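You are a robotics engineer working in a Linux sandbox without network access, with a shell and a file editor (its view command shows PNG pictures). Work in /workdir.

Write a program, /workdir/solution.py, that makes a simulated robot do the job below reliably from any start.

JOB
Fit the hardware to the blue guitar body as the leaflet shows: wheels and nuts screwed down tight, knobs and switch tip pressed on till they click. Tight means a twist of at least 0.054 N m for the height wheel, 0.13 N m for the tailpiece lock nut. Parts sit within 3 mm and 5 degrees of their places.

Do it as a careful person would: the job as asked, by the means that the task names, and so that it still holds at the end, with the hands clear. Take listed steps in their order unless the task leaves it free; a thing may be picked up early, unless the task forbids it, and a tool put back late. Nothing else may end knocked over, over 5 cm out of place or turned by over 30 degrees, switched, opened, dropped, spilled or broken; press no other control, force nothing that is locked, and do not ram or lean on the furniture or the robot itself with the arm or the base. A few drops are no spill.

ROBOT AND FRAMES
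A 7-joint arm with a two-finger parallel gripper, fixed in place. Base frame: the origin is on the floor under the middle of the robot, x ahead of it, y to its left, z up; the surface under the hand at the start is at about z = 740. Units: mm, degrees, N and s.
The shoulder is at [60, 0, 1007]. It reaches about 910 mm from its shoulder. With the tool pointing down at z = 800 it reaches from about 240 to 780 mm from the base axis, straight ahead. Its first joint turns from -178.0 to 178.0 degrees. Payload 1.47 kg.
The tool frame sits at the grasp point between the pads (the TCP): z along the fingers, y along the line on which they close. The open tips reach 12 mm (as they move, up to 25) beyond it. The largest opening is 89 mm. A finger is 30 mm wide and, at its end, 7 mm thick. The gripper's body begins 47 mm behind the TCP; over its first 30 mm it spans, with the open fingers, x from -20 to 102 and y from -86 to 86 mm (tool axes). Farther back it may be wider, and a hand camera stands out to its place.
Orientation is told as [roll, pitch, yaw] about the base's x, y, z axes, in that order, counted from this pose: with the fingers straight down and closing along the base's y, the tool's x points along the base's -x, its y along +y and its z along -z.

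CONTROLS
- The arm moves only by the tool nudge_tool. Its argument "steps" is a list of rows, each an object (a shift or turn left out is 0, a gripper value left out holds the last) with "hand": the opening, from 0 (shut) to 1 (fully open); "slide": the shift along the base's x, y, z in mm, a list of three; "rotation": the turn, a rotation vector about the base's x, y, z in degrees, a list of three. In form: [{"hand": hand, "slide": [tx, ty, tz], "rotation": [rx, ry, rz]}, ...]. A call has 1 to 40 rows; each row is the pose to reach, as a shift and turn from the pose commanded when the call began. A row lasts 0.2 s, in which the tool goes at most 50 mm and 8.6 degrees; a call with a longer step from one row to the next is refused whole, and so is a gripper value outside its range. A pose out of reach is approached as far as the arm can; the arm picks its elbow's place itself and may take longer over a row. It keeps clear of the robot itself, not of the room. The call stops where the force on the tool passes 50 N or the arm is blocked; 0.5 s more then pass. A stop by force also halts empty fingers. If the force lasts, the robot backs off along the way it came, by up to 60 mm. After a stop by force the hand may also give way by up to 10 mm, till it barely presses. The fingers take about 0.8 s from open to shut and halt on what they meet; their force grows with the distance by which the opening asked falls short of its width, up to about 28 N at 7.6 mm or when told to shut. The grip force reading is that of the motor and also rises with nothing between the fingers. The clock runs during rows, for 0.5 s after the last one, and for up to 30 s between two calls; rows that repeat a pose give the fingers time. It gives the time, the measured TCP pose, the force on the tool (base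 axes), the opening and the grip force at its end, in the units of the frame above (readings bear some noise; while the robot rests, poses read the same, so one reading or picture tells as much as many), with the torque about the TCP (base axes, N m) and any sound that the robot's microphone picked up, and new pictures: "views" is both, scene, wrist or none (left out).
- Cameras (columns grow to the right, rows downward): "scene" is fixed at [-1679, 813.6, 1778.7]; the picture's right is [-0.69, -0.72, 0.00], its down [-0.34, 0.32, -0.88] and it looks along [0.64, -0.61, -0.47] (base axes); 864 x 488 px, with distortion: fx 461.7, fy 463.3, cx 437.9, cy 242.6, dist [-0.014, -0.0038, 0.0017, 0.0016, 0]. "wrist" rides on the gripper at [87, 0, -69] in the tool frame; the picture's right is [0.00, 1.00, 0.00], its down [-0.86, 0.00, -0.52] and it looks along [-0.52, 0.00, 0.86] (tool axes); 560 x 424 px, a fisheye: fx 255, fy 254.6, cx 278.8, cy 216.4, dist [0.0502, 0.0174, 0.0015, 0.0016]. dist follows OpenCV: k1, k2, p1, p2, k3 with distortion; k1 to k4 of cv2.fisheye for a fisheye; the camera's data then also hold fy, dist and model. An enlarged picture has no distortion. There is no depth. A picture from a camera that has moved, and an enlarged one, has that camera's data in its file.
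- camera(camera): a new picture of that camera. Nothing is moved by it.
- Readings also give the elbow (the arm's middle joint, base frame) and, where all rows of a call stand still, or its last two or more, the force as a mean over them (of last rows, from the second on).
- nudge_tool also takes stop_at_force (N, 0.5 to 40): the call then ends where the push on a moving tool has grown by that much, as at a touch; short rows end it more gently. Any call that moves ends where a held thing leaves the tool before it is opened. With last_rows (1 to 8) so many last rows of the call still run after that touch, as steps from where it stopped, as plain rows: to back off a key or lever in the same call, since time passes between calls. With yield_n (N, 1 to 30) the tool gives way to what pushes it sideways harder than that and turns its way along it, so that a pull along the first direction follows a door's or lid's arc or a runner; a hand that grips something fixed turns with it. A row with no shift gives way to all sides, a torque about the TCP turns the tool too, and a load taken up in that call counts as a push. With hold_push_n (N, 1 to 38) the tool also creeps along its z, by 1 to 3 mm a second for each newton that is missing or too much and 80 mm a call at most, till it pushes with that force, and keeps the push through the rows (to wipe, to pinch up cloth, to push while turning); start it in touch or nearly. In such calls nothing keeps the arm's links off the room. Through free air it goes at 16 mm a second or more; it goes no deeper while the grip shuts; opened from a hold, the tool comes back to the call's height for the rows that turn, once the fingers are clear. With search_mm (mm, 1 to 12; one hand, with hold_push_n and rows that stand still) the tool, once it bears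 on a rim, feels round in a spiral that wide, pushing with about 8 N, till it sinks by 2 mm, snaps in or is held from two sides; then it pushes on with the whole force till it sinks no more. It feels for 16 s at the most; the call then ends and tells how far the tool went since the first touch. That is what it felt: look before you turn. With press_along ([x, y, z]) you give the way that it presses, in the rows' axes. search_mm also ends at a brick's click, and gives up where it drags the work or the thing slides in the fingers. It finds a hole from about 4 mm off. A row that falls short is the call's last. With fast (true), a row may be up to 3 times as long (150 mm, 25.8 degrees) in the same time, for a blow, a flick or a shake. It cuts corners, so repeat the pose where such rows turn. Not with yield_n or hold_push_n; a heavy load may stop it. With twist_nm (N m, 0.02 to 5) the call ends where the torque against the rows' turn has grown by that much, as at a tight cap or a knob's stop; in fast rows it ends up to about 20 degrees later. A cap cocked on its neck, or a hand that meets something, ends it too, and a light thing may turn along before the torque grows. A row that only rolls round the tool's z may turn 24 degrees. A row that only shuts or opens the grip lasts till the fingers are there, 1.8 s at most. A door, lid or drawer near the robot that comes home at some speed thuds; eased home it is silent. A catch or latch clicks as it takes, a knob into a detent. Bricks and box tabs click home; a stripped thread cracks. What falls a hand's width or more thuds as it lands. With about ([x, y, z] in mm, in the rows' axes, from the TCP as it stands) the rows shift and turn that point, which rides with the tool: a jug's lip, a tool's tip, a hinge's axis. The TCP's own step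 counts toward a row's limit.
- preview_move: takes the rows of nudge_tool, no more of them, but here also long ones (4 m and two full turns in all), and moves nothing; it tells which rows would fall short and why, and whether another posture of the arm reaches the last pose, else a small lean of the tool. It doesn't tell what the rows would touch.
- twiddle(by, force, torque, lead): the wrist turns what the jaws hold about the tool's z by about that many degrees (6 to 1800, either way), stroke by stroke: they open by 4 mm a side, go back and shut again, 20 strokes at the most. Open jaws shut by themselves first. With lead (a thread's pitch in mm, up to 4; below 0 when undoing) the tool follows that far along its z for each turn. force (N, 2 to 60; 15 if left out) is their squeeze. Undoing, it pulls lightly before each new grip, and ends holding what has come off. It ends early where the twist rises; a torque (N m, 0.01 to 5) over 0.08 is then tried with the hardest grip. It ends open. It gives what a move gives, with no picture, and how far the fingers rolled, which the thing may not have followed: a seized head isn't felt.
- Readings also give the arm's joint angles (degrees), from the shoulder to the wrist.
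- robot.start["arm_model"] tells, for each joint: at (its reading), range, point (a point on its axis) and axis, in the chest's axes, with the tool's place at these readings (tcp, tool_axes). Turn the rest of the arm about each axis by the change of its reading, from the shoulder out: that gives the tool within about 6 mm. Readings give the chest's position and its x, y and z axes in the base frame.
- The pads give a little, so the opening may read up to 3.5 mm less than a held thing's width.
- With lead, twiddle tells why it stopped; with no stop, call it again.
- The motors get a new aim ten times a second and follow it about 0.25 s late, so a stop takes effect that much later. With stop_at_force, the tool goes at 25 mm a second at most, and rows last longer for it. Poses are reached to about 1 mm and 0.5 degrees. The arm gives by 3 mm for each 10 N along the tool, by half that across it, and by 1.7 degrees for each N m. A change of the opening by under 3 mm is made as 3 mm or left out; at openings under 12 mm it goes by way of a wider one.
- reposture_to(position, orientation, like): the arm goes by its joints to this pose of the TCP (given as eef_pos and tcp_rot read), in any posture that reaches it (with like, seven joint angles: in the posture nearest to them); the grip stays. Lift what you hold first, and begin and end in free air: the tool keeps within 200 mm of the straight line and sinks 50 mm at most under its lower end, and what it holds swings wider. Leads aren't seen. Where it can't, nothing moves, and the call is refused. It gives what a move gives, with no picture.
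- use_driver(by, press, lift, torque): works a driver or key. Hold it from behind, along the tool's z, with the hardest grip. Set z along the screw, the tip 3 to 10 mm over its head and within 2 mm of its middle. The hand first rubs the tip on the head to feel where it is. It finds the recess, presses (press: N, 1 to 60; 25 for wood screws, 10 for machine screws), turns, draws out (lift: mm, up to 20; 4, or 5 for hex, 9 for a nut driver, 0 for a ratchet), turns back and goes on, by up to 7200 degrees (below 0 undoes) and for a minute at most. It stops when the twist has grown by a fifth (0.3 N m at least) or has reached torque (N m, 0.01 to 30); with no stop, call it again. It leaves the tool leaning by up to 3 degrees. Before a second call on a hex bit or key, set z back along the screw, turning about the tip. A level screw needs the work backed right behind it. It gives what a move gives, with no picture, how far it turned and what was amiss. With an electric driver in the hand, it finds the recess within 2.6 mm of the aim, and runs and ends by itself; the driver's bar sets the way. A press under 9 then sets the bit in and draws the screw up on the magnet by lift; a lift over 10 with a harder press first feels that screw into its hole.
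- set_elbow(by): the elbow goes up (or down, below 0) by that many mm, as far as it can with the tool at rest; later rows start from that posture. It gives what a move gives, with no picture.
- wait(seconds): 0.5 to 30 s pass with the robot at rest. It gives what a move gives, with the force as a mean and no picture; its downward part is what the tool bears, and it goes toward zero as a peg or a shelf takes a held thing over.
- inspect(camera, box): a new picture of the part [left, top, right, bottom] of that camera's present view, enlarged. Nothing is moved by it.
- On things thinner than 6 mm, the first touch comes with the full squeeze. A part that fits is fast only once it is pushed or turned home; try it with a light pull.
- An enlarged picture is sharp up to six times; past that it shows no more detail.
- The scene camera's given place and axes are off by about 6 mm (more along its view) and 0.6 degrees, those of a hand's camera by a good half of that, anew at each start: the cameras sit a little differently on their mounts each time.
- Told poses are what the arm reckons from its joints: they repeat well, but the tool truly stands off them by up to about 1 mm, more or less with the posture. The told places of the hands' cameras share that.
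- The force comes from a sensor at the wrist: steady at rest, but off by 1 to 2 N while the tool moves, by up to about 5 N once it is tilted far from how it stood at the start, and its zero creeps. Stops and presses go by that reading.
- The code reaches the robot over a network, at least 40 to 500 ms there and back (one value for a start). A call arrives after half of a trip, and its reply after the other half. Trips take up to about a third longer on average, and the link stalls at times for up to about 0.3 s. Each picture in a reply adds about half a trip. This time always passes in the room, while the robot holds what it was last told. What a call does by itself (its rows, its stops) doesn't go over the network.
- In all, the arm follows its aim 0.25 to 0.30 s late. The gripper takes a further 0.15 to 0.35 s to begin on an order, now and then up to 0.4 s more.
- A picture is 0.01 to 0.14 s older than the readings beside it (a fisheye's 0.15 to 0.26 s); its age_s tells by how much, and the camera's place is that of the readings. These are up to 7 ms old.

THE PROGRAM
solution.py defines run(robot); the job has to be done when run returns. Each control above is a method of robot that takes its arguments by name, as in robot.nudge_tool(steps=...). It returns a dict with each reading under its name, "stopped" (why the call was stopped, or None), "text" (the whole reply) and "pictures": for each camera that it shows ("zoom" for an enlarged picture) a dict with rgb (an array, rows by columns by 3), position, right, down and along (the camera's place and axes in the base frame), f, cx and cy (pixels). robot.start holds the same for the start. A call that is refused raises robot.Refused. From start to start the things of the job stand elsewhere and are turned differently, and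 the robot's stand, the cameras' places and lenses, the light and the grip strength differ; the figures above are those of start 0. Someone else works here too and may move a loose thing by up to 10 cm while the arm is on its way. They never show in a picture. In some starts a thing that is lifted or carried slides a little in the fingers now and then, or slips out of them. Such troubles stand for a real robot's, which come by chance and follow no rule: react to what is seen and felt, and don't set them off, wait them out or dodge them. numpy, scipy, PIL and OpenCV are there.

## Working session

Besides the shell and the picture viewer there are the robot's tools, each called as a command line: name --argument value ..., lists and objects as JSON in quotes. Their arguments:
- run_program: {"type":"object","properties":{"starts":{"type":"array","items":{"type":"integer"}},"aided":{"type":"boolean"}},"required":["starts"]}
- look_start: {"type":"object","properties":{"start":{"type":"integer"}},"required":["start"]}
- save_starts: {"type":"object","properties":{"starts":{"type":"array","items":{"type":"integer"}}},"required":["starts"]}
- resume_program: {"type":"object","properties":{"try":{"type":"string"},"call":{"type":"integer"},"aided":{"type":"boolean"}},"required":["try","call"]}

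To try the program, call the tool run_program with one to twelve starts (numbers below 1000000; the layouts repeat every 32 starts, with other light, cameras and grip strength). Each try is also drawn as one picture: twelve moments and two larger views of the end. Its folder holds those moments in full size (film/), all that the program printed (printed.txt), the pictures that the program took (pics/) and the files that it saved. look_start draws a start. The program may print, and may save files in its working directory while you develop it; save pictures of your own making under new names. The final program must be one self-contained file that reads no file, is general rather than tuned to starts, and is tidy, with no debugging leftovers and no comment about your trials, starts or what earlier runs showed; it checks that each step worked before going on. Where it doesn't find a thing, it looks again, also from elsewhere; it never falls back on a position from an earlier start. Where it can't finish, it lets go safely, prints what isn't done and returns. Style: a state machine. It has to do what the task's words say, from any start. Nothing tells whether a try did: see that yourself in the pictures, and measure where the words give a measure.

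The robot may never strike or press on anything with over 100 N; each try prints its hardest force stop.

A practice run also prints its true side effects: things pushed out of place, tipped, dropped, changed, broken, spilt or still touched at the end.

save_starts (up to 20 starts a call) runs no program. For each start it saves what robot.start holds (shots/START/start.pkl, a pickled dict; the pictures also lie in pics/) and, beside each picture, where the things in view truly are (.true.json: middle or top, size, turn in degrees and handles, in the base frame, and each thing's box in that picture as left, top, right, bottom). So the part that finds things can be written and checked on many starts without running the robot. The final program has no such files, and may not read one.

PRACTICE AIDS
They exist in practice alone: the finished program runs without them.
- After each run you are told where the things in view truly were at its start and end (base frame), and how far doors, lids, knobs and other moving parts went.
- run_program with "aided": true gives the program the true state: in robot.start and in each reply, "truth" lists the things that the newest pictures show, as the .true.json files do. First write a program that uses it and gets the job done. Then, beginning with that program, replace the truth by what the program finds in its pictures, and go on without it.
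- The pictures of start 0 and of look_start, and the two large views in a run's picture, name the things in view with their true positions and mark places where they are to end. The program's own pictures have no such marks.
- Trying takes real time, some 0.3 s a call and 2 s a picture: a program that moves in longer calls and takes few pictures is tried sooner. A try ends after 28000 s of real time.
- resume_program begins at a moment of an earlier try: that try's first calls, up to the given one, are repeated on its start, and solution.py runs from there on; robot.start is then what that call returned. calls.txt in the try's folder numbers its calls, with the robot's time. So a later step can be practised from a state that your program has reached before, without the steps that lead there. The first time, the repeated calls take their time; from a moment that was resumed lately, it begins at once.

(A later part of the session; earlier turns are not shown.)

run_program --starts '[1011,1002,22,23,24,25,26,27,28,29,30,31]'

```text
start 1011: the program ran to its end; ended at 2437 s after 853 calls; force stops 0; side effects: none; picture: runs/053_start1011/film.png
truly, at the start (base frame, mm): gold humbucker middle [611.0, 429.0, 766.0], turned -154.0 degrees; pickup ring middle [486.0, 390.0, 764.0], turned -90.0 degrees; black humbucker middle [492.0, 236.0, 766.0], turned 113.0 degrees; pickup ring middle [486.0, 310.0, 764.0], turned -90.0 degrees; saddle bridge middle [386.0, 421.0, 760.0], turned -153.0 degrees; tailpiece middle [325.0, 324.0, 758.0], turned -17.0 degrees; tailpiece spacer middle [418.0, -290.0, 765.0], turned -90.0 degrees; tailpiece spacer middle [418.0, -345.0, 765.0], turned -90.0 degrees; switch ring middle [386.0, -415.0, 762.0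], turned -90.0 degrees; height wheel middle [361.0, -290.0, 764.0], turned -90.0 degrees; tailpiece lock nut middle [544.0, -275.0, 758.0], turned -34.0 degrees; height wheel middle [361.0, -345.0, 764.0], turned -90.0 degrees; tailpiece lock nut middle [478.0, -255.0, 758.0], turned 7.0 degrees; amber speed knob middle [526.0, -325.0, 760.0], turned 42.0 degrees; amber speed knob middle [672.0, -203.0, 753.0], turned 106.0 degrees; black speed knob middle [593.0, -309.0, 760.0], turned -36.0 degrees
truly, at the end (base frame, mm): gold humbucker middle [486.0, 76.0, 794.0], turned -90.0 degrees; pickup ring middle [487.0, 77.0, 800.0], turned -90.0 degrees; black humbucker middle [486.0, -25.0, 794.0], turned 90.0 degrees; pickup ring middle [486.0, -26.0, 800.0], turned -90.0 degrees; saddle bridge middle [486.0, -70.0, 811.0], turned 90.0 degrees; tailpiece middle [486.0, -113.0, 810.0], turned 90.0 degrees; tailpiece spacer middle [527.0, -114.0, 801.0], turned -124.0 degrees; switch ring middle [570.0, 97.0, 798.0], turned -52.0 degrees; height wheel middle [523.0, -69.0, 801.0], turned -96.0 degrees; tailpiece lock nut middle [527.0, -113.0, 821.0], turned -66.0 degrees; height wheel middle [449.0, -69.0, 801.0], turned -134.0 degrees; tailpiece lock nut middle [445.0, -113.0, 821.0], turned 26.0 degrees; amber speed knob middle [398.0, -85.0, 806.0], turned 80.0 degrees; amber speed knob middle [410.0, -137.0, 806.0], turned 168.0 degrees; black speed knob middle [358.0, -115.0, 806.0], turned -13.0 degrees; black speed knob middle [374.0, -167.0, 806.0], turned -72.0 degrees
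Trouble in PICK: the hand did not come away freely (stopped in row 10: the held thing left the tool; the commanded pose is now the measured one)
Trouble in HOVER: the arm did not get where it was sent (stopped in row 17: the held thing left the tool; the commanded pose is now the measured one)

start 1002: the program ran to its end; ended at 2522 s after 883 calls; force stops 0; side effects: none; picture: runs/053_start1002/film.png
truly, at the start (base frame, mm): gold humbucker middle [585.0, 503.0, 762.0], turned 63.0 degrees; pickup ring middle [486.0, 440.0, 764.0], turned -90.0 degrees; black humbucker middle [601.0, 360.0, 766.0], turned -90.0 degrees; pickup ring middle [486.0, 360.0, 764.0], turned -90.0 degrees; saddle bridge middle [315.0, 493.0, 757.0], turned 61.0 degrees; tailpiece middle [345.0, 389.0, 758.0], turned 136.0 degrees; tailpiece spacer middle [418.0, -240.0, 765.0], turned -90.0 degrees; tailpiece spacer middle [418.0, -295.0, 765.0], turned -90.0 degrees; switch ring middle [386.0, -365.0, 762.0], turned -90.0 degrees; height wheel middle [361.0, -240.0, 764.0], turned -90.0 degrees; tailpiece lock nut middle [485.0, -285.0, 758.0], turned 44.0 degrees; height wheel middle [361.0, -295.0, 764.0], turned -90.0 degrees; tailpiece lock nut middle [326.0, -283.0, 758.0], turned -49.0 degrees; amber speed knob middle [300.0, -170.0, 753.0], turned 140.0 degrees; amber speed knob middle [657.0, -263.0, 760.0], turned 136.0 degrees; black speed knob middle [597.0, -294.0, 760.0], turned 113.0 degrees
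truly, at the end (base frame, mm): gold humbucker middle [486.0, 128.0, 794.0], turned 90.0 degrees; pickup ring middle [487.0, 128.0, 800.0], turned -90.0 degrees; black humbucker middle [486.0, 24.0, 794.0], turned -90.0 degrees; pickup ring middle [486.0, 24.0, 800.0], turned -90.0 degrees; saddle bridge middle [486.0, -18.0, 811.0], turned 90.0 degrees; tailpiece middle [486.0, -63.0, 810.0], turned 90.0 degrees; tailpiece spacer middle [527.0, -64.0, 801.0], turned -90.0 degrees; switch ring middle [570.0, 147.0, 798.0], turned -55.0 degrees; height wheel middle [523.0, -19.0, 801.0], turned -46.0 degrees; tailpiece lock nut middle [445.0, -63.0, 821.0], turned 31.0 degrees; height wheel middle [449.0, -19.0, 801.0], turned -85.0 degrees; tailpiece lock nut middle [527.0, -63.0, 821.0], turned -51.0 degrees; amber speed knob middle [410.0, -87.0, 806.0], turned 113.0 degrees; amber speed knob middle [398.0, -35.0, 806.0], turned -167.0 degrees; black speed knob middle [358.0, -65.0, 806.0], turned 155.0 degrees; black speed knob middle [374.0, -117.0, 806.0], turned 72.0 degrees

start 22: the program ran to its end; ended at 2325 s after 844 calls; force stops 0; side effects: none; picture: runs/053_start22/film.png
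truly, at the start (base frame, mm): gold humbucker middle [264.0, 704.0, 766.0], turned -50.0 degrees; pickup ring middle [174.0, 584.0, 764.0], turned -45.0 degrees; black humbucker middle [321.0, 576.0, 766.0], turned -141.0 degrees; pickup ring middle [231.0, 527.0, 764.0], turned -45.0 degrees; saddle bridge middle [48.0, 495.0, 760.0], turned 180.0 degrees; tailpiece middle [142.0, 453.0, 758.0], turned -45.0 degrees; tailpiece spacer middle [607.0, 55.0, 765.0], turned -45.0 degrees; switch ring middle [672.0, -56.0, 762.0], turned -45.0 degrees; height wheel middle [566.0, 15.0, 764.0], turned -45.0 degrees; tailpiece lock nut middle [678.0, 67.0, 758.0], turned 24.0 degrees; height wheel middle [605.0, -24.0, 764.0], turned -45.0 degrees; tailpiece lock nut middle [528.0, -15.0, 758.0], turned 67.0 degrees; amber speed knob middle [775.0, 215.0, 760.0], turned -128.0 degrees; amber speed knob middle [668.0, 161.0, 760.0], turned 138.0 degrees; black speed knob middle [760.0, 262.0, 753.0], turned 173.0 degrees; black speed knob middle [695.0, 117.0, 760.0], turned -13.0 degrees
truly, at the end (base frame, mm): gold humbucker middle [395.0, 363.0, 794.0], turned -45.0 degrees; pickup ring middle [396.0, 363.0, 800.0], turned -45.0 degrees; black humbucker middle [468.0, 290.0, 794.0], turned 135.0 degrees; pickup ring middle [468.0, 290.0, 800.0], turned -45.0 degrees; saddle bridge middle [499.0, 259.0, 811.0], turned 135.0 degrees; tailpiece middle [529.0, 228.0, 810.0], turned -46.0 degrees; tailpiece spacer middle [558.0, 257.0, 801.0], turned -55.0 degrees; switch ring middle [441.0, 436.0, 798.0], turned -9.0 degrees; height wheel middle [525.0, 285.0, 801.0], turned -40.0 degrees; tailpiece lock nut middle [558.0, 257.0, 821.0], turned -8.0 degrees; height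 wheel middle [472.0, 233.0, 801.0], turned -52.0 degrees; tailpiece lock nut middle [500.0, 199.0, 821.0], turned 36.0 degrees; amber speed knob middle [447.0, 186.0, 806.0], turned -140.0 degrees; amber speed knob middle [493.0, 157.0, 806.0], turned 159.0 degrees; black speed knob middle [488.0, 111.0, 806.0], turned -127.0 degrees; black speed knob middle [440.0, 136.0, 806.0], turned -24.0 degrees

start 23: the program ran to its end; ended at 2594 s after 870 calls; force stops 0; side effects: none; picture: runs/053_start23/film.png
truly, at the start (base frame, mm): gold humbucker middle [212.0, 707.0, 766.0], turned 114.0 degrees; pickup ring middle [103.0, 655.0, 764.0], turned -45.0 degrees; black humbucker middle [276.0, 612.0, 766.0], turned -11.0 degrees; pickup ring middle [160.0, 598.0, 764.0], turned -45.0 degrees; saddle bridge middle [113.0, 745.0, 747.0], turned 128.0 degrees; tailpiece middle [-14.0, 576.0, 758.0], turned -97.0 degrees; switch ring middle [602.0, 15.0, 762.0], turned -45.0 degrees; height wheel middle [496.0, 86.0, 764.0], turned -45.0 degrees; tailpiece lock nut middle [675.0, 211.0, 758.0], turned -142.0 degrees; height wheel middle [535.0, 47.0, 764.0], turned -45.0 degrees; tailpiece lock nut middle [450.0, 85.0, 758.0], turned 70.0 degrees; amber speed knob middle [635.0, 277.0, 760.0], turned 165.0 degrees; amber speed knob middle [648.0, 183.0, 760.0], turned 143.0 degrees; black speed knob middle [506.0, 146.0, 760.0], turned -157.0 degrees; black speed knob middle [701.0, 343.0, 747.0], turned -64.0 degrees; body work board middle [390.0, 368.0, 752.0], turned -45.0 degrees
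truly, at the end (base frame, mm): gold humbucker middle [325.0, 434.0, 794.0], turned 135.0 degrees; pickup ring middle [324.0, 434.0, 800.0], turned -45.0 degrees; black humbucker middle [396.0, 362.0, 794.0], turned -45.0 degrees; pickup ring middle [396.0, 362.0, 800.0], turned -45.0 degrees; saddle bridge middle [427.0, 330.0, 811.0], turned -45.0 degrees; tailpiece middle [458.0, 299.0, 810.0], turned 135.0 degrees; tailpiece spacer middle [488.0, 327.0, 801.0], turned -59.0 degrees; switch ring middle [370.0, 506.0, 798.0], turned -10.0 degrees; height wheel middle [454.0, 356.0, 801.0], turned -39.0 degrees; tailpiece lock nut middle [487.0, 328.0, 821.0], turned -171.0 degrees; height wheel middle [401.0, 304.0, 801.0], turned -27.0 degrees; tailpiece lock nut middle [429.0, 270.0, 821.0], turned 42.0 degrees; amber speed knob middle [421.0, 228.0, 806.0], turned 170.0 degrees; amber speed knob middle [376.0, 256.0, 806.0], turned -176.0 degrees; black speed knob middle [369.0, 207.0, 806.0], turned -70.0 degrees; black speed knob middle [417.0, 181.0, 806.0], turned -48.0 degrees
Trouble in HOVER: the arm did not get where it was sent (stopped in row 28: the held thing left the tool; the commanded pose is now the measured one)

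start 24: the program ran to its end; ended at 2410 s after 835 calls; force stops 0; side effects: none; picture: runs/053_start24/film.png
truly, at the start (base frame, mm): gold humbucker middle [675.0, 388.0, 763.0], turned 113.0 degrees; pickup ring middle [486.0, 340.0, 764.0], turned -90.0 degrees; black humbucker middle [624.0, 179.0, 766.0], turned 85.0 degrees; pickup ring middle [486.0, 260.0, 764.0], turned -90.0 degrees; saddle bridge middle [343.0, 369.0, 760.0], turned -116.0 degrees; tailpiece middle [355.0, 277.0, 758.0], turned 94.0 degrees; tailpiece spacer middle [418.0, -340.0, 765.0], turned -90.0 degrees; tailpiece spacer middle [418.0, -395.0, 765.0], turned -90.0 degrees; switch ring middle [386.0, -465.0, 762.0], turned -90.0 degrees; height wheel middle [361.0, -340.0, 764.0], turned -90.0 degrees; tailpiece lock nut middle [604.0, -356.0, 758.0], turned -2.0 degrees; height wheel middle [361.0, -395.0, 764.0], turned -90.0 degrees; tailpiece lock nut middle [315.0, -402.0, 758.0], turned 105.0 degrees; amber speed knob middle [686.0, -399.0, 747.0], turned 164.0 degrees; amber speed knob middle [486.0, -303.0, 760.0], turned 163.0 degrees; black speed knob middle [672.0, -315.0, 753.0], turned 83.0 degrees
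truly, at the end (base frame, mm): gold humbucker middle [486.0, 27.0, 794.0], turned 90.0 degrees; pickup ring middle [487.0, 27.0, 800.0], turned -90.0 degrees; black humbucker middle [486.0, -76.0, 794.0], turned 90.0 degrees; pickup ring middle [486.0, -75.0, 800.0], turned -90.0 degrees; saddle bridge middle [486.0, -119.0, 811.0], turned -90.0 degrees; tailpiece middle [486.0, -163.0, 810.0], turned 90.0 degrees; tailpiece spacer middle [527.0, -163.0, 801.0], turned -102.0 degrees; switch ring middle [570.0, 47.0, 798.0], turned -70.0 degrees; height wheel middle [523.0, -119.0, 801.0], turned -84.0 degrees; tailpiece lock nut middle [527.0, -163.0, 821.0], turned -46.0 degrees; height wheel middle [449.0, -119.0, 801.0], turned -81.0 degrees; tailpiece lock nut middle [445.0, -163.0, 821.0], turned 91.0 degrees; amber speed knob middle [410.0, -187.0, 806.0], turned -49.0 degrees; amber speed knob middle [398.0, -135.0, 806.0], turned -103.0 degrees; black speed knob middle [374.0, -217.0, 806.0], turned 45.0 degrees; black speed knob middle [358.0, -165.0, 806.0], turned -136.0 degrees

start 25: the program ran to its end; ended at 2641 s after 969 calls; force stops 0; side effects: none; picture: runs/053_start25/film.png
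truly, at the start (base frame, mm): gold humbucker middle [242.0, 808.0, 766.0], turned 154.0 degrees; pickup ring middle [139.0, 690.0, 764.0], turned -45.0 degrees; black humbucker middle [330.0, 706.0, 766.0], turned -158.0 degrees; pickup ring middle [195.0, 634.0, 764.0], turned -45.0 degrees; saddle bridge middle [1.0, 626.0, 758.0], turned -168.0 degrees; tailpiece middle [107.0, 559.0, 758.0], turned -45.0 degrees; switch ring middle [637.0, 50.0, 762.0], turned -45.0 degrees; height wheel middle [531.0, 121.0, 764.0], turned -45.0 degrees; tailpiece lock nut middle [651.0, 163.0, 758.0], turned -45.0 degrees; amber speed knob middle [650.0, 244.0, 760.0], turned -135.0 degrees; amber speed knob middle [794.0, 304.0, 752.0], turned -57.0 degrees; black speed knob middle [740.0, 276.0, 760.0], turned 99.0 degrees; black speed knob middle [593.0, 232.0, 760.0], turned 179.0 degrees; guitar body middle [425.0, 403.0, 788.0], turned -45.0 degrees; body work board middle [425.0, 404.0, 752.0], turned -45.0 degrees
truly, at the end (base frame, mm): gold humbucker middle [361.0, 468.0, 794.0], turned 135.0 degrees; pickup ring middle [360.0, 469.0, 800.0], turned -45.0 degrees; black humbucker middle [432.0, 396.0, 794.0], turned 135.0 degrees; pickup ring middle [432.0, 396.0, 800.0], turned -45.0 degrees; saddle bridge middle [463.0, 365.0, 811.0], turned 135.0 degrees; tailpiece middle [494.0, 335.0, 810.0], turned -46.0 degrees; tailpiece spacer middle [524.0, 363.0, 801.0], turned -52.0 degrees; switch ring middle [406.0, 542.0, 798.0], turned -9.0 degrees; height wheel middle [489.0, 392.0, 801.0], turned -38.0 degrees; tailpiece lock nut middle [465.0, 305.0, 821.0], turned 78.0 degrees; height wheel middle [437.0, 339.0, 801.0], turned -39.0 degrees; tailpiece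 lock nut middle [523.0, 363.0, 821.0], turned -77.0 degrees; amber speed knob middle [412.0, 292.0, 806.0], turned -95.0 degrees; amber speed knob middle [458.0, 264.0, 806.0], turned -79.0 degrees; black speed knob middle [405.0, 242.0, 806.0], turned 116.0 degrees; black speed knob middle [453.0, 217.0, 806.0], turned -98.0 degrees
Trouble in PICK: the hand did not come away freely (stopped in row 7: the held thing left the tool; the commanded pose is now the measured one)
Trouble in INSERT: the amber knob has left the jaws
Trouble in RECOVER: the hand did not come away freely (stopped in row 3: the held thing left the tool; the commanded pose is now the measured one)

start 26: the program ran to its end; ended at 2746 s after 991 calls; force stops 0; side effects: none; picture: runs/053_start26/film.png
truly, at the start (base frame, mm): gold humbucker middle [787.0, 383.0, 761.0], turned -96.0 degrees; pickup ring middle [586.0, 340.0, 764.0], turned -90.0 degrees; black humbucker middle [721.0, 184.0, 766.0], turned 74.0 degrees; pickup ring middle [586.0, 260.0, 764.0], turned -90.0 degrees; saddle bridge middle [484.0, 379.0, 760.0], turned 142.0 degrees; tailpiece middle [423.0, 406.0, 755.0], turned 172.0 degrees; tailpiece spacer middle [518.0, -340.0, 765.0], turned -90.0 degrees; tailpiece spacer middle [518.0, -395.0, 765.0], turned -90.0 degrees; switch ring middle [486.0, -465.0, 762.0], turned -90.0 degrees; height wheel middle [461.0, -340.0, 764.0], turned -90.0 degrees; tailpiece lock nut middle [399.0, -246.0, 745.0], turned -36.0 degrees; height wheel middle [461.0, -395.0, 764.0], turned -90.0 degrees; tailpiece lock nut middle [576.0, -395.0, 758.0], turned -90.0 degrees; amber speed knob middle [641.0, -340.0, 760.0], turned -90.0 degrees;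 amber speed knob middle [614.0, -394.0, 760.0], turned 179.0 degrees; black speed knob middle [709.0, -402.0, 760.0], turned 139.0 degrees
truly, at the end (base frame, mm): gold humbucker middle [586.0, 27.0, 794.0], turned -91.0 degrees; pickup ring middle [587.0, 27.0, 800.0], turned -91.0 degrees; black humbucker middle [585.0, -75.0, 794.0], turned 90.0 degrees; pickup ring middle [586.0, -76.0, 800.0], turned -90.0 degrees; saddle bridge middle [586.0, -120.0, 811.0], turned -90.0 degrees; tailpiece middle [585.0, -162.0, 810.0], turned 90.0 degrees; tailpiece spacer middle [626.0, -164.0, 801.0], turned -101.0 degrees; switch ring middle [670.0, 47.0, 798.0], turned -70.0 degrees; height wheel middle [623.0, -119.0, 801.0], turned -87.0 degrees; tailpiece lock nut middle [626.0, -163.0, 821.0], turned -96.0 degrees; height wheel middle [549.0, -119.0, 801.0], turned -85.0 degrees; tailpiece lock nut middle [544.0, -163.0, 821.0], turned -119.0 degrees; amber speed knob middle [498.0, -135.0, 806.0], turned -58.0 degrees; amber speed knob middle [509.0, -187.0, 806.0], turned 150.0 degrees; black speed knob middle [457.0, -165.0, 806.0], turned 172.0 degrees; black speed knob middle [473.0, -217.0, 806.0], turned -166.0 degrees
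Trouble in HOVER: the arm did not get where it was sent (stopped in row 13: the held thing left the tool; the commanded pose is now the measured one)
Trouble in PICK: the fingers met something on their way to the bridge
Trouble in PICK: the hand did not come away freely (stopped in row 11: the held thing left the tool; the commanded pose is now the measured one)
The switch tip does not sit at its place

start 27: the program ran to its end; ended at 2555 s after 901 calls; force stops 0; side effects: none; picture: runs/053_start27/film.png
truly, at the start (base frame, mm): gold humbucker middle [149.0, 731.0, 753.0], turned 132.0 degrees; pickup ring middle [139.0, 619.0, 764.0], turned -45.0 degrees; black humbucker middle [265.0, 627.0, 766.0], turned 140.0 degrees; pickup ring middle [195.0, 563.0, 764.0], turned -45.0 degrees; saddle bridge middle [50.0, 619.0, 747.0], turned 117.0 degrees; tailpiece middle [85.0, 506.0, 758.0], turned 143.0 degrees; tailpiece spacer middle [571.0, 91.0, 765.0], turned -45.0 degrees; tailpiece spacer middle [610.0, 52.0, 765.0], turned -45.0 degrees; switch ring middle [637.0, -21.0, 762.0], turned -45.0 degrees; height wheel middle [531.0, 50.0, 764.0], turned -45.0 degrees; tailpiece lock nut middle [464.0, 32.0, 748.0], turned -60.0 degrees; height wheel middle [570.0, 11.0, 764.0], turned -45.0 degrees; amber speed knob middle [767.0, 260.0, 752.0], turned -38.0 degrees; black speed knob middle [672.0, 164.0, 760.0], turned 3.0 degrees; black speed knob middle [699.0, 226.0, 760.0], turned -128.0 degrees; guitar body middle [425.0, 332.0, 788.0], turned -45.0 degrees
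truly, at the end (base frame, mm): gold humbucker middle [360.0, 398.0, 794.0], turned 135.0 degrees; pickup ring middle [360.0, 399.0, 800.0], turned -45.0 degrees; black humbucker middle [432.0, 326.0, 794.0], turned 135.0 degrees; pickup ring middle [433.0, 326.0, 800.0], turned -45.0 degrees; saddle bridge middle [464.0, 295.0, 811.0], turned 135.0 degrees; tailpiece middle [494.0, 264.0, 810.0], turned 135.0 degrees; tailpiece spacer middle [524.0, 293.0, 801.0], turned -42.0 degrees; switch ring middle [406.0, 472.0, 798.0], turned -9.0 degrees; height wheel middle [489.0, 321.0, 801.0], turned -44.0 degrees; tailpiece lock nut middle [465.0, 235.0, 821.0], turned 125.0 degrees; height wheel middle [437.0, 269.0, 801.0], turned -42.0 degrees; tailpiece lock nut middle [523.0, 293.0, 821.0], turned 76.0 degrees; amber speed knob middle [458.0, 193.0, 806.0], turned 8.0 degrees; amber speed knob middle [412.0, 221.0, 806.0], turned 71.0 degrees; black speed knob middle [405.0, 172.0, 806.0], turned 40.0 degrees; black speed knob middle [453.0, 146.0, 806.0], turned -103.0 degrees
The switch tip does not sit at its place

start 28: the program ran to its end; ended at 2777 s after 1005 calls; force stops 0; side effects: none; picture: runs/053_start28/film.png
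truly, at the start (base frame, mm): gold humbucker middle [601.0, 450.0, 763.0], turned 54.0 degrees; pickup ring middle [486.0, 390.0, 764.0], turned -90.0 degrees; black humbucker middle [616.0, 262.0, 766.0], turned 160.0 degrees; pickup ring middle [486.0, 310.0, 764.0], turned -90.0 degrees; saddle bridge middle [346.0, 448.0, 756.0], turned 138.0 degrees; tailpiece middle [371.0, 320.0, 758.0], turned -90.0 degrees; tailpiece spacer middle [418.0, -290.0, 765.0], turned -90.0 degrees; tailpiece spacer middle [418.0, -345.0, 765.0], turned -90.0 degrees; switch ring middle [386.0, -415.0, 762.0], turned -90.0 degrees; height wheel middle [361.0, -290.0, 764.0], turned -90.0 degrees; tailpiece lock nut middle [314.0, -352.0, 758.0], turned -76.0 degrees; height wheel middle [361.0, -345.0, 764.0], turned -90.0 degrees; tailpiece lock nut middle [344.0, -249.0, 758.0], turned -146.0 degrees; amber speed knob middle [284.0, -100.0, 747.0], turned -95.0 degrees; amber speed knob middle [513.0, -255.0, 760.0], turned -10.0 degrees; black speed knob middle [493.0, -339.0, 760.0], turned -174.0 degrees
truly, at the end (base frame, mm): gold humbucker middle [486.0, 77.0, 794.0], turned 90.0 degrees; pickup ring middle [487.0, 77.0, 800.0], turned -90.0 degrees; black humbucker middle [487.0, -25.0, 794.0], turned -90.0 degrees; pickup ring middle [487.0, -25.0, 800.0], turned -90.0 degrees; saddle bridge middle [486.0, -69.0, 811.0], turned 90.0 degrees; tailpiece middle [487.0, -113.0, 810.0], turned -90.0 degrees; tailpiece spacer middle [527.0, -113.0, 801.0], turned -85.0 degrees; switch ring middle [570.0, 97.0, 798.0], turned -54.0 degrees; height wheel middle [523.0, -69.0, 801.0], turned -69.0 degrees; tailpiece lock nut middle [527.0, -113.0, 821.0], turned -91.0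 degrees; height wheel middle [449.0, -69.0, 801.0], turned -82.0 degrees; tailpiece lock nut middle [445.0, -113.0, 821.0], turned -178.0 degrees; amber speed knob middle [398.0, -85.0, 806.0], turned -174.0 degrees; amber speed knob middle [410.0, -137.0, 806.0], turned 76.0 degrees; black speed knob middle [358.0, -115.0, 806.0], turned 174.0 degrees; black speed knob middle [374.0, -167.0, 806.0], turned -91.0 degrees
Trouble in HOVER: the arm did not get where it was sent (stopped in row 5: the held thing left the tool; the commanded pose is now the measured one)
Trouble in INSERT: the black humbucker does not go onto its place

start 29: the program ran to its end; ended at 2151 s after 764 calls; force stops 0; side effects: none; picture: runs/053_start29/film.png
truly, at the start (base frame, mm): gold humbucker middle [644.0, 302.0, 766.0], turned 150.0 degrees; pickup ring middle [486.0, 290.0, 764.0], turned -90.0 degrees; black humbucker middle [613.0, 141.0, 766.0], turned 96.0 degrees; pickup ring middle [486.0, 210.0, 764.0], turned -90.0 degrees; saddle bridge middle [372.0, 347.0, 756.0], turned 49.0 degrees; tailpiece middle [371.0, 220.0, 758.0], turned -90.0 degrees; tailpiece spacer middle [418.0, -390.0, 765.0], turned -90.0 degrees; tailpiece spacer middle [418.0, -445.0, 765.0], turned -90.0 degrees; switch ring middle [386.0, -515.0, 762.0], turned -90.0 degrees; height wheel middle [361.0, -390.0, 764.0], turned -90.0 degrees; tailpiece lock nut middle [501.0, -383.0, 758.0], turned -168.0 degrees; height wheel middle [361.0, -445.0, 764.0], turned -90.0 degrees; tailpiece lock nut middle [570.0, -448.0, 758.0], turned 100.0 degrees; amber speed knob middle [473.0, -436.0, 760.0], turned 178.0 degrees; amber speed knob middle [601.0, -392.0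, 760.0], turned -159.0 degrees; black speed knob middle [414.0, -348.0, 760.0], turned -88.0 degrees
truly, at the end (base frame, mm): gold humbucker middle [486.0, -23.0, 794.0], turned 90.0 degrees; pickup ring middle [487.0, -22.0, 800.0], turned -90.0 degrees; black humbucker middle [487.0, -125.0, 794.0], turned 90.0 degrees; pickup ring middle [487.0, -125.0, 800.0], turned -90.0 degrees; saddle bridge middle [486.0, -169.0, 811.0], turned -90.0 degrees; tailpiece middle [486.0, -213.0, 810.0], turned -91.0 degrees; tailpiece spacer middle [527.0, -213.0, 801.0], turned -102.0 degrees; switch ring middle [570.0, -3.0, 798.0], turned -68.0 degrees; height wheel middle [523.0, -169.0, 801.0], turned -30.0 degrees; tailpiece lock nut middle [445.0, -213.0, 821.0], turned 163.0 degrees; height wheel middle [449.0, -169.0, 801.0], turned -76.0 degrees; tailpiece lock nut middle [527.0, -213.0, 821.0], turned 71.0 degrees; amber speed knob middle [410.0, -237.0, 806.0], turned -142.0 degrees; amber speed knob middle [398.0, -185.0, 806.0], turned -118.0 degrees; black speed knob middle [374.0, -267.0, 806.0], turned -4.0 degrees; black speed knob middle [358.0, -215.0, 806.0], turned -55.0 degrees

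start 30: the program ran to its end; ended at 105 s after 164 calls; force stops 0; side effects: none; picture: runs/053_start30/film.png
truly, at the start (base frame, mm): gold humbucker middle [587.0, 334.0, 766.0], turned -174.0 degrees; pickup ring middle [436.0, 340.0, 764.0], turned -90.0 degrees; black humbucker middle [538.0, 231.0, 766.0], turned 1.0 degrees; pickup ring middle [436.0, 260.0, 764.0], turned -90.0 degrees; saddle bridge middle [306.0, 397.0, 747.0], turned 92.0 degrees; tailpiece middle [304.0, 282.0, 758.0], turned 71.0 degrees; tailpiece spacer middle [368.0, -340.0, 765.0], turned -90.0 degrees; tailpiece spacer middle [368.0, -395.0, 765.0], turned -90.0 degrees; switch ring middle [336.0, -465.0, 762.0], turned -90.0 degrees; height wheel middle [311.0, -340.0, 764.0], turned -90.0 degrees; tailpiece lock nut middle [247.0, -184.0, 745.0], turned -160.0 degrees; height wheel middle [311.0, -395.0, 764.0], turned -90.0 degrees; tailpiece lock nut middle [262.0, -317.0, 758.0], turned -27.0 degrees; amber speed knob middle [461.0, -322.0, 760.0], turned 80.0 degrees; amber speed knob middle [538.0, -402.0, 760.0], turned -62.0 degrees; black speed knob middle [627.0, -199.0, 747.0], turned -48.0 degrees
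truly, at the end (base frame, mm): gold humbucker middle [587.0, 334.0, 766.0], turned -174.0 degrees; pickup ring middle [436.0, 340.0, 764.0], turned -90.0 degrees; black humbucker middle [538.0, 231.0, 766.0], turned 1.0 degrees; pickup ring middle [436.0, 260.0, 764.0], turned -90.0 degrees; saddle bridge middle [306.0, 397.0, 747.0], turned 92.0 degrees; tailpiece middle [304.0, 282.0, 758.0], turned 71.0 degrees; tailpiece spacer middle [368.0, -340.0, 765.0], turned -90.0 degrees; tailpiece spacer middle [368.0, -395.0, 765.0], turned -90.0 degrees; switch ring middle [336.0, -465.0, 762.0], turned -90.0 degrees; height wheel middle [311.0, -340.0, 764.0], turned -90.0 degrees; tailpiece lock nut middle [247.0, -184.0, 745.0], turned -160.0 degrees; height wheel middle [311.0, -395.0, 764.0], turned -90.0 degrees; tailpiece lock nut middle [262.0, -317.0, 758.0], turned -27.0 degrees; amber speed knob middle [461.0, -322.0, 760.0], turned 80.0 degrees; amber speed knob middle [538.0, -402.0, 760.0], turned -62.0 degrees; black speed knob middle [538.0, -330.0, 760.0], turned 137.0 degrees
Trouble in FIND_BODY: the guitar body is out of reach
Trouble in FIND_BODY: the guitar body is out of reach
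Trouble in FIND_BODY: the guitar body is out of reach
Trouble in FIND_BODY: the guitar body is out of reach
Trouble in FIND_BODY: the guitar body is out of reach
Trouble in FIND_BODY: the guitar body is out of reach
Trouble in FIND_BODY: the guitar body is out of reach
Trouble in FIND_BODY: the guitar body is out of reach
Trouble in FIND_BODY: the guitar body is out of reach
Trouble in FIND_BODY: the guitar body is out of reach
Trouble in FIND_BODY: the guitar body is out of reach
Trouble in FIND_BODY: the guitar body is out of reach
Trouble in FIND_BODY: the guitar body is out of reach
Trouble in FIND_BODY: the guitar body is out of reach
Trouble in FIND_BODY: the guitar body is out of reach
Trouble in FIND_BODY: the guitar body is out of reach
Trouble in FIND_BODY: the guitar body is out of reach
Not done: the spacer at (99, 41) on the body
Not done: the spacer at (99, -41) on the body
Not done: the height wheel at (55, 37) on the body
Not done: the height wheel at (55, -37) on the body
Not done: the tailpiece at (99, 0) on the body
Not done: the bridge at (55, 0) on the body
Not done: the lock nut at (99, 41) on the body
Not done: the lock nut at (99, -41) on the body
Not done: the black humbucker at (11, 0) on the body
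Not done: the gold humbucker at (-91, 0) on the body
Not done: the pickup ring at (11, 0) on the body
Not done: the pickup ring at (-91, 0) on the body
Not done: the amber knob at (71, -88) on the body
Not done: the amber knob at (123, -76) on the body
Not done: the black knob at (101, -128) on the body
Not done: the black knob at (153, -112) on the body
Not done: the switch ring at (-111, 84) on the body
Not done: the switch tip at (-111, 84) on the body

start 31: the program ran to its end; ended at 2976 s after 965 calls; force stops 0; side effects: none; picture: runs/053_start31/film.png
truly, at the start (base frame, mm): gold humbucker middle [606.0, 458.0, 760.0], turned -99.0 degrees; pickup ring middle [486.0, 390.0, 764.0], turned -90.0 degrees; black humbucker middle [601.0, 310.0, 766.0], turned -90.0 degrees; pickup ring middle [486.0, 310.0, 764.0], turned -90.0 degrees; saddle bridge middle [320.0, 393.0, 760.0], turned 10.0 degrees; tailpiece middle [371.0, 320.0, 758.0], turned -90.0 degrees; tailpiece spacer middle [418.0, -290.0, 765.0], turned -90.0 degrees; tailpiece spacer middle [418.0, -345.0, 765.0], turned -90.0 degrees; switch ring middle [386.0, -415.0, 762.0], turned -90.0 degrees; height wheel middle [361.0, -290.0, 764.0], turned -90.0 degrees; tailpiece lock nut middle [567.0, -267.0, 758.0], turned 1.0 degrees; height wheel middle [361.0, -345.0, 764.0], turned -90.0 degrees; tailpiece lock nut middle [305.0, -272.0, 748.0], turned -90.0 degrees; amber speed knob middle [313.0, -355.0, 760.0], turned 125.0 degrees; amber speed knob middle [515.0, -311.0, 760.0], turned 113.0 degrees; black speed knob middle [595.0, -339.0, 760.0], turned -60.0 degrees
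truly, at the end (base frame, mm): gold humbucker middle [486.0, 76.0, 794.0], turned -90.0 degrees; pickup ring middle [487.0, 76.0, 800.0], turned -90.0 degrees; black humbucker middle [486.0, -26.0, 794.0], turned -90.0 degrees; pickup ring middle [487.0, -25.0, 800.0], turned -90.0 degrees; saddle bridge middle [486.0, -70.0, 811.0], turned 90.0 degrees; tailpiece middle [486.0, -113.0, 810.0], turned -91.0 degrees; tailpiece spacer middle [527.0, -114.0, 801.0], turned -88.0 degrees; switch ring middle [570.0, 97.0, 798.0], turned -54.0 degrees; height wheel middle [523.0, -69.0, 801.0], turned -80.0 degrees; tailpiece lock nut middle [527.0, -113.0, 821.0], turned -30.0 degrees; height wheel middle [449.0, -69.0, 801.0], turned -87.0 degrees; tailpiece lock nut middle [445.0, -113.0, 821.0], turned 84.0 degrees; amber speed knob middle [398.0, -85.0, 806.0], turned -167.0 degrees; amber speed knob middle [410.0, -137.0, 806.0], turned 103.0 degrees; black speed knob middle [358.0, -115.0, 806.0], turned -19.0 degrees; black speed knob middle [374.0, -167.0, 806.0], turned -154.0 degrees
Trouble in HOVER: the arm did not get where it was sent (stopped in row 8: the held thing left the tool; the commanded pose is now the measured one)
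Trouble in INSERT: the bridge does not go onto its place
```

```bash
cd /workdir; ls runs/053_start30 runs/053_start30/pics | head -40; head -30 runs/053_start30/calls.txt | cut -c1-300; cat src/g_eyes.py src/f_world.py src/h_body.py
```

```text
runs/053_start30:
calls.txt
film
film.png
pics
printed.txt
solution.py

runs/053_start30/pics:
000_scene.json
000_scene.png
000_wrist.json
000_wrist.png
1 1.5 s nudge_tool
2 4.9 s nudge_tool
3 6.1 s set_elbow
4 7.4 s nudge_tool
5 9.4 s reposture_to
6 12.8 s set_elbow
7 14.1 s nudge_tool
8 16.6 s reposture_to
9 20.1 s nudge_tool
10 21.5 s nudge_tool
11 25.4 s nudge_tool
12 26.7 s nudge_tool
13 30.7 s nudge_tool
14 32.2 s nudge_tool
15 36.1 s nudge_tool
16 37.5 s nudge_tool
17 41.5 s nudge_tool
18 43.0 s nudge_tool
19 47.0 s nudge_tool
20 48.5 s nudge_tool
21 52.4 s nudge_tool
22 53.9 s nudge_tool
23 57.9 s nudge_tool
24 59.3 s nudge_tool
25 63.3 s nudge_tool
26 64.7 s nudge_tool
27 68.6 s nudge_tool
28 70.0 s nudge_tool
29 74.0 s nudge_tool
30 75.4 s nudge_tool
# ---------------------------------------------------------------- looking

HEADROOM = 14.0


class Eyes:
    """The hand's camera: where to put it, and its pictures."""

    def __init__(self, robot, arm):
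        self.robot, self.arm = robot, arm
        picture = robot.start["pictures"]["wrist"]
        self.lens = {key: picture[key] for key in ("f", "fy", "cx", "cy", "dist")}
        self.size = np.array(picture["rgb"].shape[1::-1])
        self.seat = arm.tool.inverse() @ Pose(picture["position"], np.array([picture[k] for k in ("right", "down", "along")]).T)
        self.mount = Pose()
        self.grip_offset = np.zeros(3)

    def fisheye(self, local):
        """Pixels in the plain picture of points in the camera's axes."""
        off = np.hypot(local[..., 0], local[..., 1])[..., None] + 1e-9
        theta = np.arctan2(off, local[..., 2:])
        bent = theta * (1 + sum(k * theta ** (2 * i + 2) for i, k in enumerate(self.lens["dist"])))
        return local[..., :2] / off * bent * [self.lens["f"], self.lens["fy"]] + [self.lens["cx"], self.lens["cy"]]

    def in_sight(self, tool, points, opening):
        """The share of points that the camera sees past the hand."""
        local = tool.local(points)
        pixels = self.fisheye(self.seat.local(local))
        inside = (pixels > 12).all(1) & (pixels < self.size - 12).all(1) & (np.linalg.norm(pixels - self.size / 2, axis=1) < 230)
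        return (inside & ~behind_hand(local, self.seat.p, opening)).mean()

    def stance(self, relief, eye, points, opening=FULL_OPENING):
        """A tool pose with the camera at eye and the points in sight, or None."""
        outward = np.cross(heading(self.arm.azimuth(eye)), Z)
        now = self.arm.roll_of(self.arm.tool)
        choices = []
        for lean in (0, 15, 30, 45):
            for roll in [now, *range(-150, 151, 15)]:
                R = hand_axes(self.arm.azimuth(eye) - roll, outward * lean)
                tool = Pose(eye - R @ self.seat.p, R)
                seen = self.in_sight(tool, points, opening)
                choices.append((abs(roll - now) + 0.3 * abs(roll) + 5 * lean + 1500 * (1 - seen), seen, tool))
        for _, seen, tool in sorted(choices, key=lambda choice: choice[0]):
            near = np.linalg.norm((tool.p - self.arm.shoulder)[:2]) < 195
            if seen > 0.6 and not near and hand_clearance(relief, tool, opening, 8) > 12 and self.arm.posture(tool, 12) is not None:
                return tool
        return None

    def shoot(self, points):
        """An enlarged picture round some points, from where the hand is."""
        pixels = self.fisheye((self.arm.tool @ self.seat @ self.mount).local(points))
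        middle, half = (pixels.max(0) + pixels.min(0)) / 2, max(np.ptp(pixels, axis=0).max() / 2, 40)
        low = np.clip(middle - half, 0, self.size - 40)
        box = np.r_[low, np.clip(middle + half, low + 40, self.size)]
        picture = self.robot.inspect(camera="wrist", box=[int(b) for b in box])["pictures"]["zoom"]
        return View(picture, self.seat, self.mount, self.arm.opening)


def ball(centre, radius):
    return centre + radius * np.vstack([np.eye(3), -np.eye(3), [np.zeros(3)]])


def travel(arm, relief, goal, opening=None, load=None, land=True):
    """Goes up, across and (to land) down to a pose, no higher than the way needs. load: points of a held thing, in tool axes."""
    if abs(arm.joints[2]) > 90 or arm.joints[5] < 0:
        arm.untangle()
    widths = {round(arm.opening), round(arm.opening if opening is None else opening)}

    def lack(pose):
        clear = min(hand_clearance(relief, pose, width, 8) for width in widths)
        if load is not None:
            clear = min(clear, relief.clearance(pose @ load, 8))
        return max(HEADROOM - clear, 0)

    way = arm.route(goal)
    for pose in way[1:-1]:
        out = (pose.p - arm.shoulder) * [1, 1, 0]
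        pose.p += unit(out) * max(215 - np.linalg.norm(out), 0)
    lifts = np.array([lack(pose) for pose in way])
    heights = np.array([pose.p[2] for pose in way]) + lifts
    heights = np.minimum(np.maximum.accumulate(heights), np.maximum.accumulate(heights[::-1])[::-1])
    heights = np.maximum.reduce([heights, np.r_[heights[0], heights[:-1]], np.r_[heights[1:], heights[-1]]])
    way = [Pose([*pose.p[:2], z], pose.R) for pose, z in zip(way, heights)]
    if opening is not None and lifts[0] > 0:
        arm.move(way[0])
    arm.move(*way[:-1:3], way[-1], goal if land else way[-1], opening=opening, stride=40 if load is None else 25)
    arm.raise_elbow()


# ---------------------------------------------------------------- what stands where

MAP_LOW, MAP_SIZE = np.array([-700.0, -400.0]), (1400, 1000)
LEAFLET_HALF, LEAFLET_RISE, LEAFLET_RUN, LEAFLET_DEPTH = 210.0, 265.0, 150.0, 195.0


class Part:
    """A part where it was last seen, or is thought to be.

    fresh: seen from close by and not touched since; fitted: put at its place; fast: screwed tight or clicked home.
    """

    def __init__(self, kind, pose, fresh=False):
        self.kind, self.pose, self.fresh, self.fitted, self.fast = kind, pose, fresh, False, False

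    def hides(self, points, eye):
        way = points[:, None] + unit(eye - points)[:, None] * np.arange(1, 70, 1.5)[:, None]
        return (self.kind.distance(self.pose.local(way)) < 0.7).any(1)

    @property
    def centre(self):
        return self.pose @ self.kind.middle


class Relief:
    """The height of everything, on a millimetre grid that lies along the work board."""

    def __init__(self, board, heights):
        self.board, self.heights, self.grown = board, heights, {0: heights}

    def cells(self, points):
        return self.board.local(points)[..., :2] - MAP_LOW

    def at(self, points, margin=0):
        """The greatest height within a margin of each point; with a margin below zero, the least."""
        if margin not in self.grown:
            disc = cv2.getStructuringElement(cv2.MORPH_ELLIPSE if abs(margin) < 5 else cv2.MORPH_RECT, (2 * abs(margin) + 1,) * 2)
            self.grown[margin] = (cv2.dilate if margin > 0 else cv2.erode)(self.heights, disc)
        cell = np.clip(np.rint(self.cells(points)).astype(int), 0, np.subtract(MAP_SIZE, 1))
        return self.grown[margin][cell[..., 1], cell[..., 0]]

    def clearance(self, points, margin=0):
        return (points[..., 2] - self.at(points, margin)).min(-1)

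    def fill(self, outline, height):
        cv2.fillPoly(self.heights, [np.rint(self.cells(outline) * 16).astype(np.int32)], float(height), shift=4)

    def add(self, solid, pose):
        """Raises the relief to a solid's upper side."""
        hull = pose @ solid.hull()
        planes = ConvexHull(np.column_stack([self.cells(hull), hull[:, 2]])).equations
        low = np.clip(np.floor(self.cells(hull).min(0)).astype(int), 0, MAP_SIZE)
        high = np.clip(np.ceil(self.cells(hull).max(0)).astype(int) + 1, 0, MAP_SIZE)
        patch = self.heights[low[1]:high[1], low[0]:high[0]]
        if patch.size:
            inside = np.zeros(patch.shape, np.uint8)
            cv2.fillConvexPoly(inside, cv2.convexHull(np.rint((self.cells(hull) - low) * 16).astype(np.int32)), 1, shift=4)
            roofs = np.unique(planes[planes[:, 2] > 0.15].round(4), axis=0)
            cells = np.dstack(np.meshgrid(np.arange(low[0], high[0]), np.arange(low[1], high[1])))
            top = (-(cells @ roofs[:, :2].T + roofs[:, 3]) / roofs[:, 2]).min(-1)
            np.maximum(patch, np.where(inside > 0, top, 0), out=patch, casting="unsafe")

    def hides(self, points, eye):
        """Which points have something between them and an eye."""
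        rays = unit(eye - points)
        way = points[:, None] + rays[:, None] * np.r_[2:20:1.5, 20:100:4][:, None]
        return (way[..., 2] < self.at(way) - 1.0).any(1)


def level(outline, z=0.0):
    return np.column_stack([outline, np.full(len(outline), z)])


def rectangle(half, at=(0, 0), z=0.0):
    return level(np.array([(1, 1), (-1, 1), (-1, -1), (1, -1)]) * half + at, z)


class World:
    """The body and the work board (top faces), the leaflet (front edge) and the parts, as last seen.

    Till the leaflet has been seen, it counts as filling the whole strip behind the board.
    """

    def __init__(self, body):
        self.body = body
        self.board = body @ Pose((1, 0, -BODY_HEIGHT))
        self.leaflet, self.leaflet_half = self.board @ Pose((0, BOARD_HALF[1] + 20, -BOARD_HEIGHT)), BOARD_HALF[0]
        self.parts = []
        self.clutter = np.zeros((0, 3))

    @property
    def bench(self):
        return self.board.p[2] - BOARD_HEIGHT

    def parts_on_stands(self):
        """The parts that wait on the board's stands when the job begins."""
        return [Part(kind, self.board @ Pose((*at, STAND_HEIGHT))) for at, kind, _ in STANDS if kind]

    def missing(self, kinds):
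        """Those of the kinds of which fewer parts are known than the job needs."""
        return [kind for kind in kinds if sum(part.kind is kind for part in self.parts) < sum(step.kind is kind for step in STEPS)]

    def add(self, part):
        """Takes in a part that has been seen, in place of any loose one that was thought to lie within it."""
        kept = [other for other in self.parts if other.fitted or part.kind.distance(part.pose.local(other.centre)) > 0]
        self.parts = [*kept, part]

    def move_body(self, body):
        for part in self.parts:
            if part.fitted:
                part.pose = body @ self.body.inverse() @ part.pose
        self.body = body

    def ground(self):
        """The relief of the broad surfaces alone."""
        return self.relief(self.parts, pins=False)

    def relief(self, without=(), pins=True):
        """Everything but the given parts, with or without the body's fittings and the board's stands."""
        relief = Relief(self.board, np.full(MAP_SIZE[::-1], self.bench, np.float32))
        relief.fill(self.board @ rectangle(np.subtract(BOARD_HALF, 0.5)), self.board.p[2])
        relief.fill(self.body @ level(BODY_OUTLINE), self.body.p[2])
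        for at in (NECK_CAVITY, BRIDGE_CAVITY):
            relief.fill(self.body @ rectangle(np.subtract(CAVITY_HALF, 0.5), at), self.body.p[2] - CAVITY_DEPTH)
        for rise in np.arange(0, LEAFLET_RISE + 1, 5.0):
            front = max(rise - 5, 0) * LEAFLET_RUN / LEAFLET_RISE
            half = (self.leaflet_half + 3, (LEAFLET_DEPTH - front) / 2)
            relief.fill(self.leaflet @ rectangle(half, (0, front + half[1])), self.bench + rise)
        fixtures = [(self.body, at, solids) for at, solids in FITTINGS] + [(self.board, at, solids) for at, _, solids in STANDS]
        for frame, at, solids in fixtures if pins else ():
            for solid in solids:
                relief.add(solid, frame @ Pose((*at, 0)))
        for part in self.parts:
            if part not in without:
                for solid in part.kind.solids:
                    relief.add(solid, part.pose)
        return relief


def behind(relief=None, held=None):
    """Tells which points a view does not show, as the hand, a relief or a held part (in tool axes) is in the way."""
    def hidden(points, view):
        result = view.behind_hand(points)
        if relief:
            result |= relief.hides(points, view.camera.p)
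        if held:
            result |= held.hides(view.tool.local(points), view.tool.local(view.camera.p))
        return result
    return hidden


def hand_clearance(relief, tool, opening, margin=1):
    """How far the finger ends stay above things, and the rest of the hand (with more room round it)."""
    ends, rest = hand_points(round(opening))
    wider = 8 if margin else 3
    return min(relief.clearance(tool @ ends, margin), relief.clearance(tool @ rest, wider) - wider / 2)


# ---------------------------------------------------------------- finding the body and truing the camera

ROUGH_BENCH = 740.0


def rough_body(rgb, project):
    """The body's pose to a few millimetres from its blue, and how well it matched (1 at best)."""
    step, low, z = 5.0, np.array([-500.0, -1000.0]), ROUGH_BENCH + BOARD_HEIGHT + BODY_HEIGHT
    cells = np.dstack(np.meshgrid(np.arange(320), np.arange(400)))
    colour = sample(rgb.astype(np.float32), project(np.dstack([cells * step + low, np.full(cells.shape[:2], z)])))
    blue = (colour[..., 2] - colour[..., 0]) / (colour[..., 2] + colour[..., 0] + 20) > 0.15
    unknown = (colour.max(-1) < 45) | (colour.min(-1) > 190)
    evidence = np.where(blue, 1, np.where(unknown, 0, -1)).astype(np.float32)
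    best = (-1.0, None)
    for yaw in range(0, 360, 3):
        inside = np.zeros((105, 105), np.uint8)
        outline = level(BODY_OUTLINE) @ turn(Z, yaw).T
        cv2.fillPoly(inside, [np.rint((outline[:, :2] / step + 52) * 16).astype(np.int32)], 1, shift=4)
        template = 2.0 * inside - cv2.dilate(inside, np.ones((9, 9), np.uint8))
        _, score, _, at = cv2.minMaxLoc(cv2.matchTemplate(evidence, template.astype(np.float32), cv2.TM_CCORR))
        if score / np.abs(template).sum() > best[0]:
            best = (score / np.abs(template).sum(), Pose([*(np.add(at, 52) * step + low), z], turn(Z, yaw)))
    return best[1], best[0]


def calibrate(body, views):
    """Fits the body's pose, at the height it has, and the camera's error on its mount together."""
    edges, mount = EXACT_EDGES, Pose()
    maps = [EdgeMap(view, 2, round(6 * view.scale(body.p))) for view in views]
    stiffness = 8 / np.r_[20, 20, 0.001, np.radians([0.05, 0.05, 5]), [4] * 3, np.radians([0.5] * 3)] ** 2
    for reach in np.repeat((14, 7, 4, 2, 1, 0.6), (4, 5, 5, 4, 3, 3)):
        off = np.r_[np.zeros(3), np.cross(body.axis, Z), -mount.p, -np.radians(turn_vector(mount.R))]
        H, g = np.diag(stiffness), stiffness * off
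        for view, edge_map in zip(views, maps):
            shift = edge_map.best_shift(edges, body) if reach > 2 else np.zeros(2)
            points, normal, gap, found, weight, scale = match_edges(edges, body, view, min(reach, 2), behind(), shift)
            J = np.hstack(edge_equations(points, normal, view, body.p))
            w = trust(gap, found, weight, min(reach, 2), scale) / (1 + (np.linalg.norm(shift) / scale / reach * 2) ** 2) ** 2
            H += J.T @ (J * w[:, None])
            g += J.T @ (w * (gap + normal @ shift))
        step = np.linalg.solve(H, g)
        body = Pose(body.p + step[:3], spin(step[3:6]) @ body.R)
        mount = mount @ Pose(step[6:9], spin(step[9:]))
        for view in views:
            view.camera = view.told @ mount
    return body, mount


def patch(frame, u, v, z=0.0):
    """A grid of points over ranges of a frame's x and y."""
    return frame @ level(np.dstack(np.meshgrid(np.linspace(*u, 5), np.linspace(*v, 5))).reshape(-1, 2), z)


def leaflet_edge(world, view):
    """The middle of the leaflet's front edge on the bench, from where its paper begins on the green mat; or None."""
    u, v = np.arange(-400, 560, 2.0), np.arange(178, 330, 1.0)
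    grid = world.board @ np.dstack([*np.meshgrid(u, v), np.full((len(v), len(u)), -BOARD_HEIGHT)])
    colour = sample(view.rgb, view.project(grid)).astype(float)
    bench = np.median(colour[:20][colour[:20].max(-1) > 0], 0)
    red, green, blue = np.moveaxis(cv2.blur(colour, (3, 1)) / (bench + 1), -1, 0)
    paper = ((blue > 1.0) & (red > 1.1) & (red + blue > 2.14 * green)).astype(np.uint8)
    for operation, size in ((cv2.MORPH_CLOSE, (5, 3)), (cv2.MORPH_OPEN, (3, 7))):
        paper = cv2.morphologyEx(paper, operation, np.ones(size, np.uint8), borderValue=0)
    columns = np.flatnonzero(paper.any(0))
    front = np.column_stack([u[columns], v[paper.argmax(0)[columns]]])
    best = np.zeros(len(front), bool)
    for a, b in zip(front[::4], front[50::4]):
        on_line = np.abs(np.cross(level(front - a), unit(level([b - a])))[:, 2]) < 2.5
        best = on_line if on_line.sum() > best.sum() and abs(bearing(b - a)) < 20 else best
    front = max(np.split(front[best], np.flatnonzero(np.diff(front[best, 0]) > 90) + 1), key=len)
    if len(front) < 100 or abs(np.ptp(front[:, 0]) - 2 * LEAFLET_HALF) > 40:
        return None
    slope, offset = np.polyfit(*front.T, 1)
    middle = (front[0, 0] + front[-1, 0]) / 2
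    return world.board @ Pose((middle, slope * middle + offset, -BOARD_HEIGHT), turn(Z, bearing((1, slope))))
```

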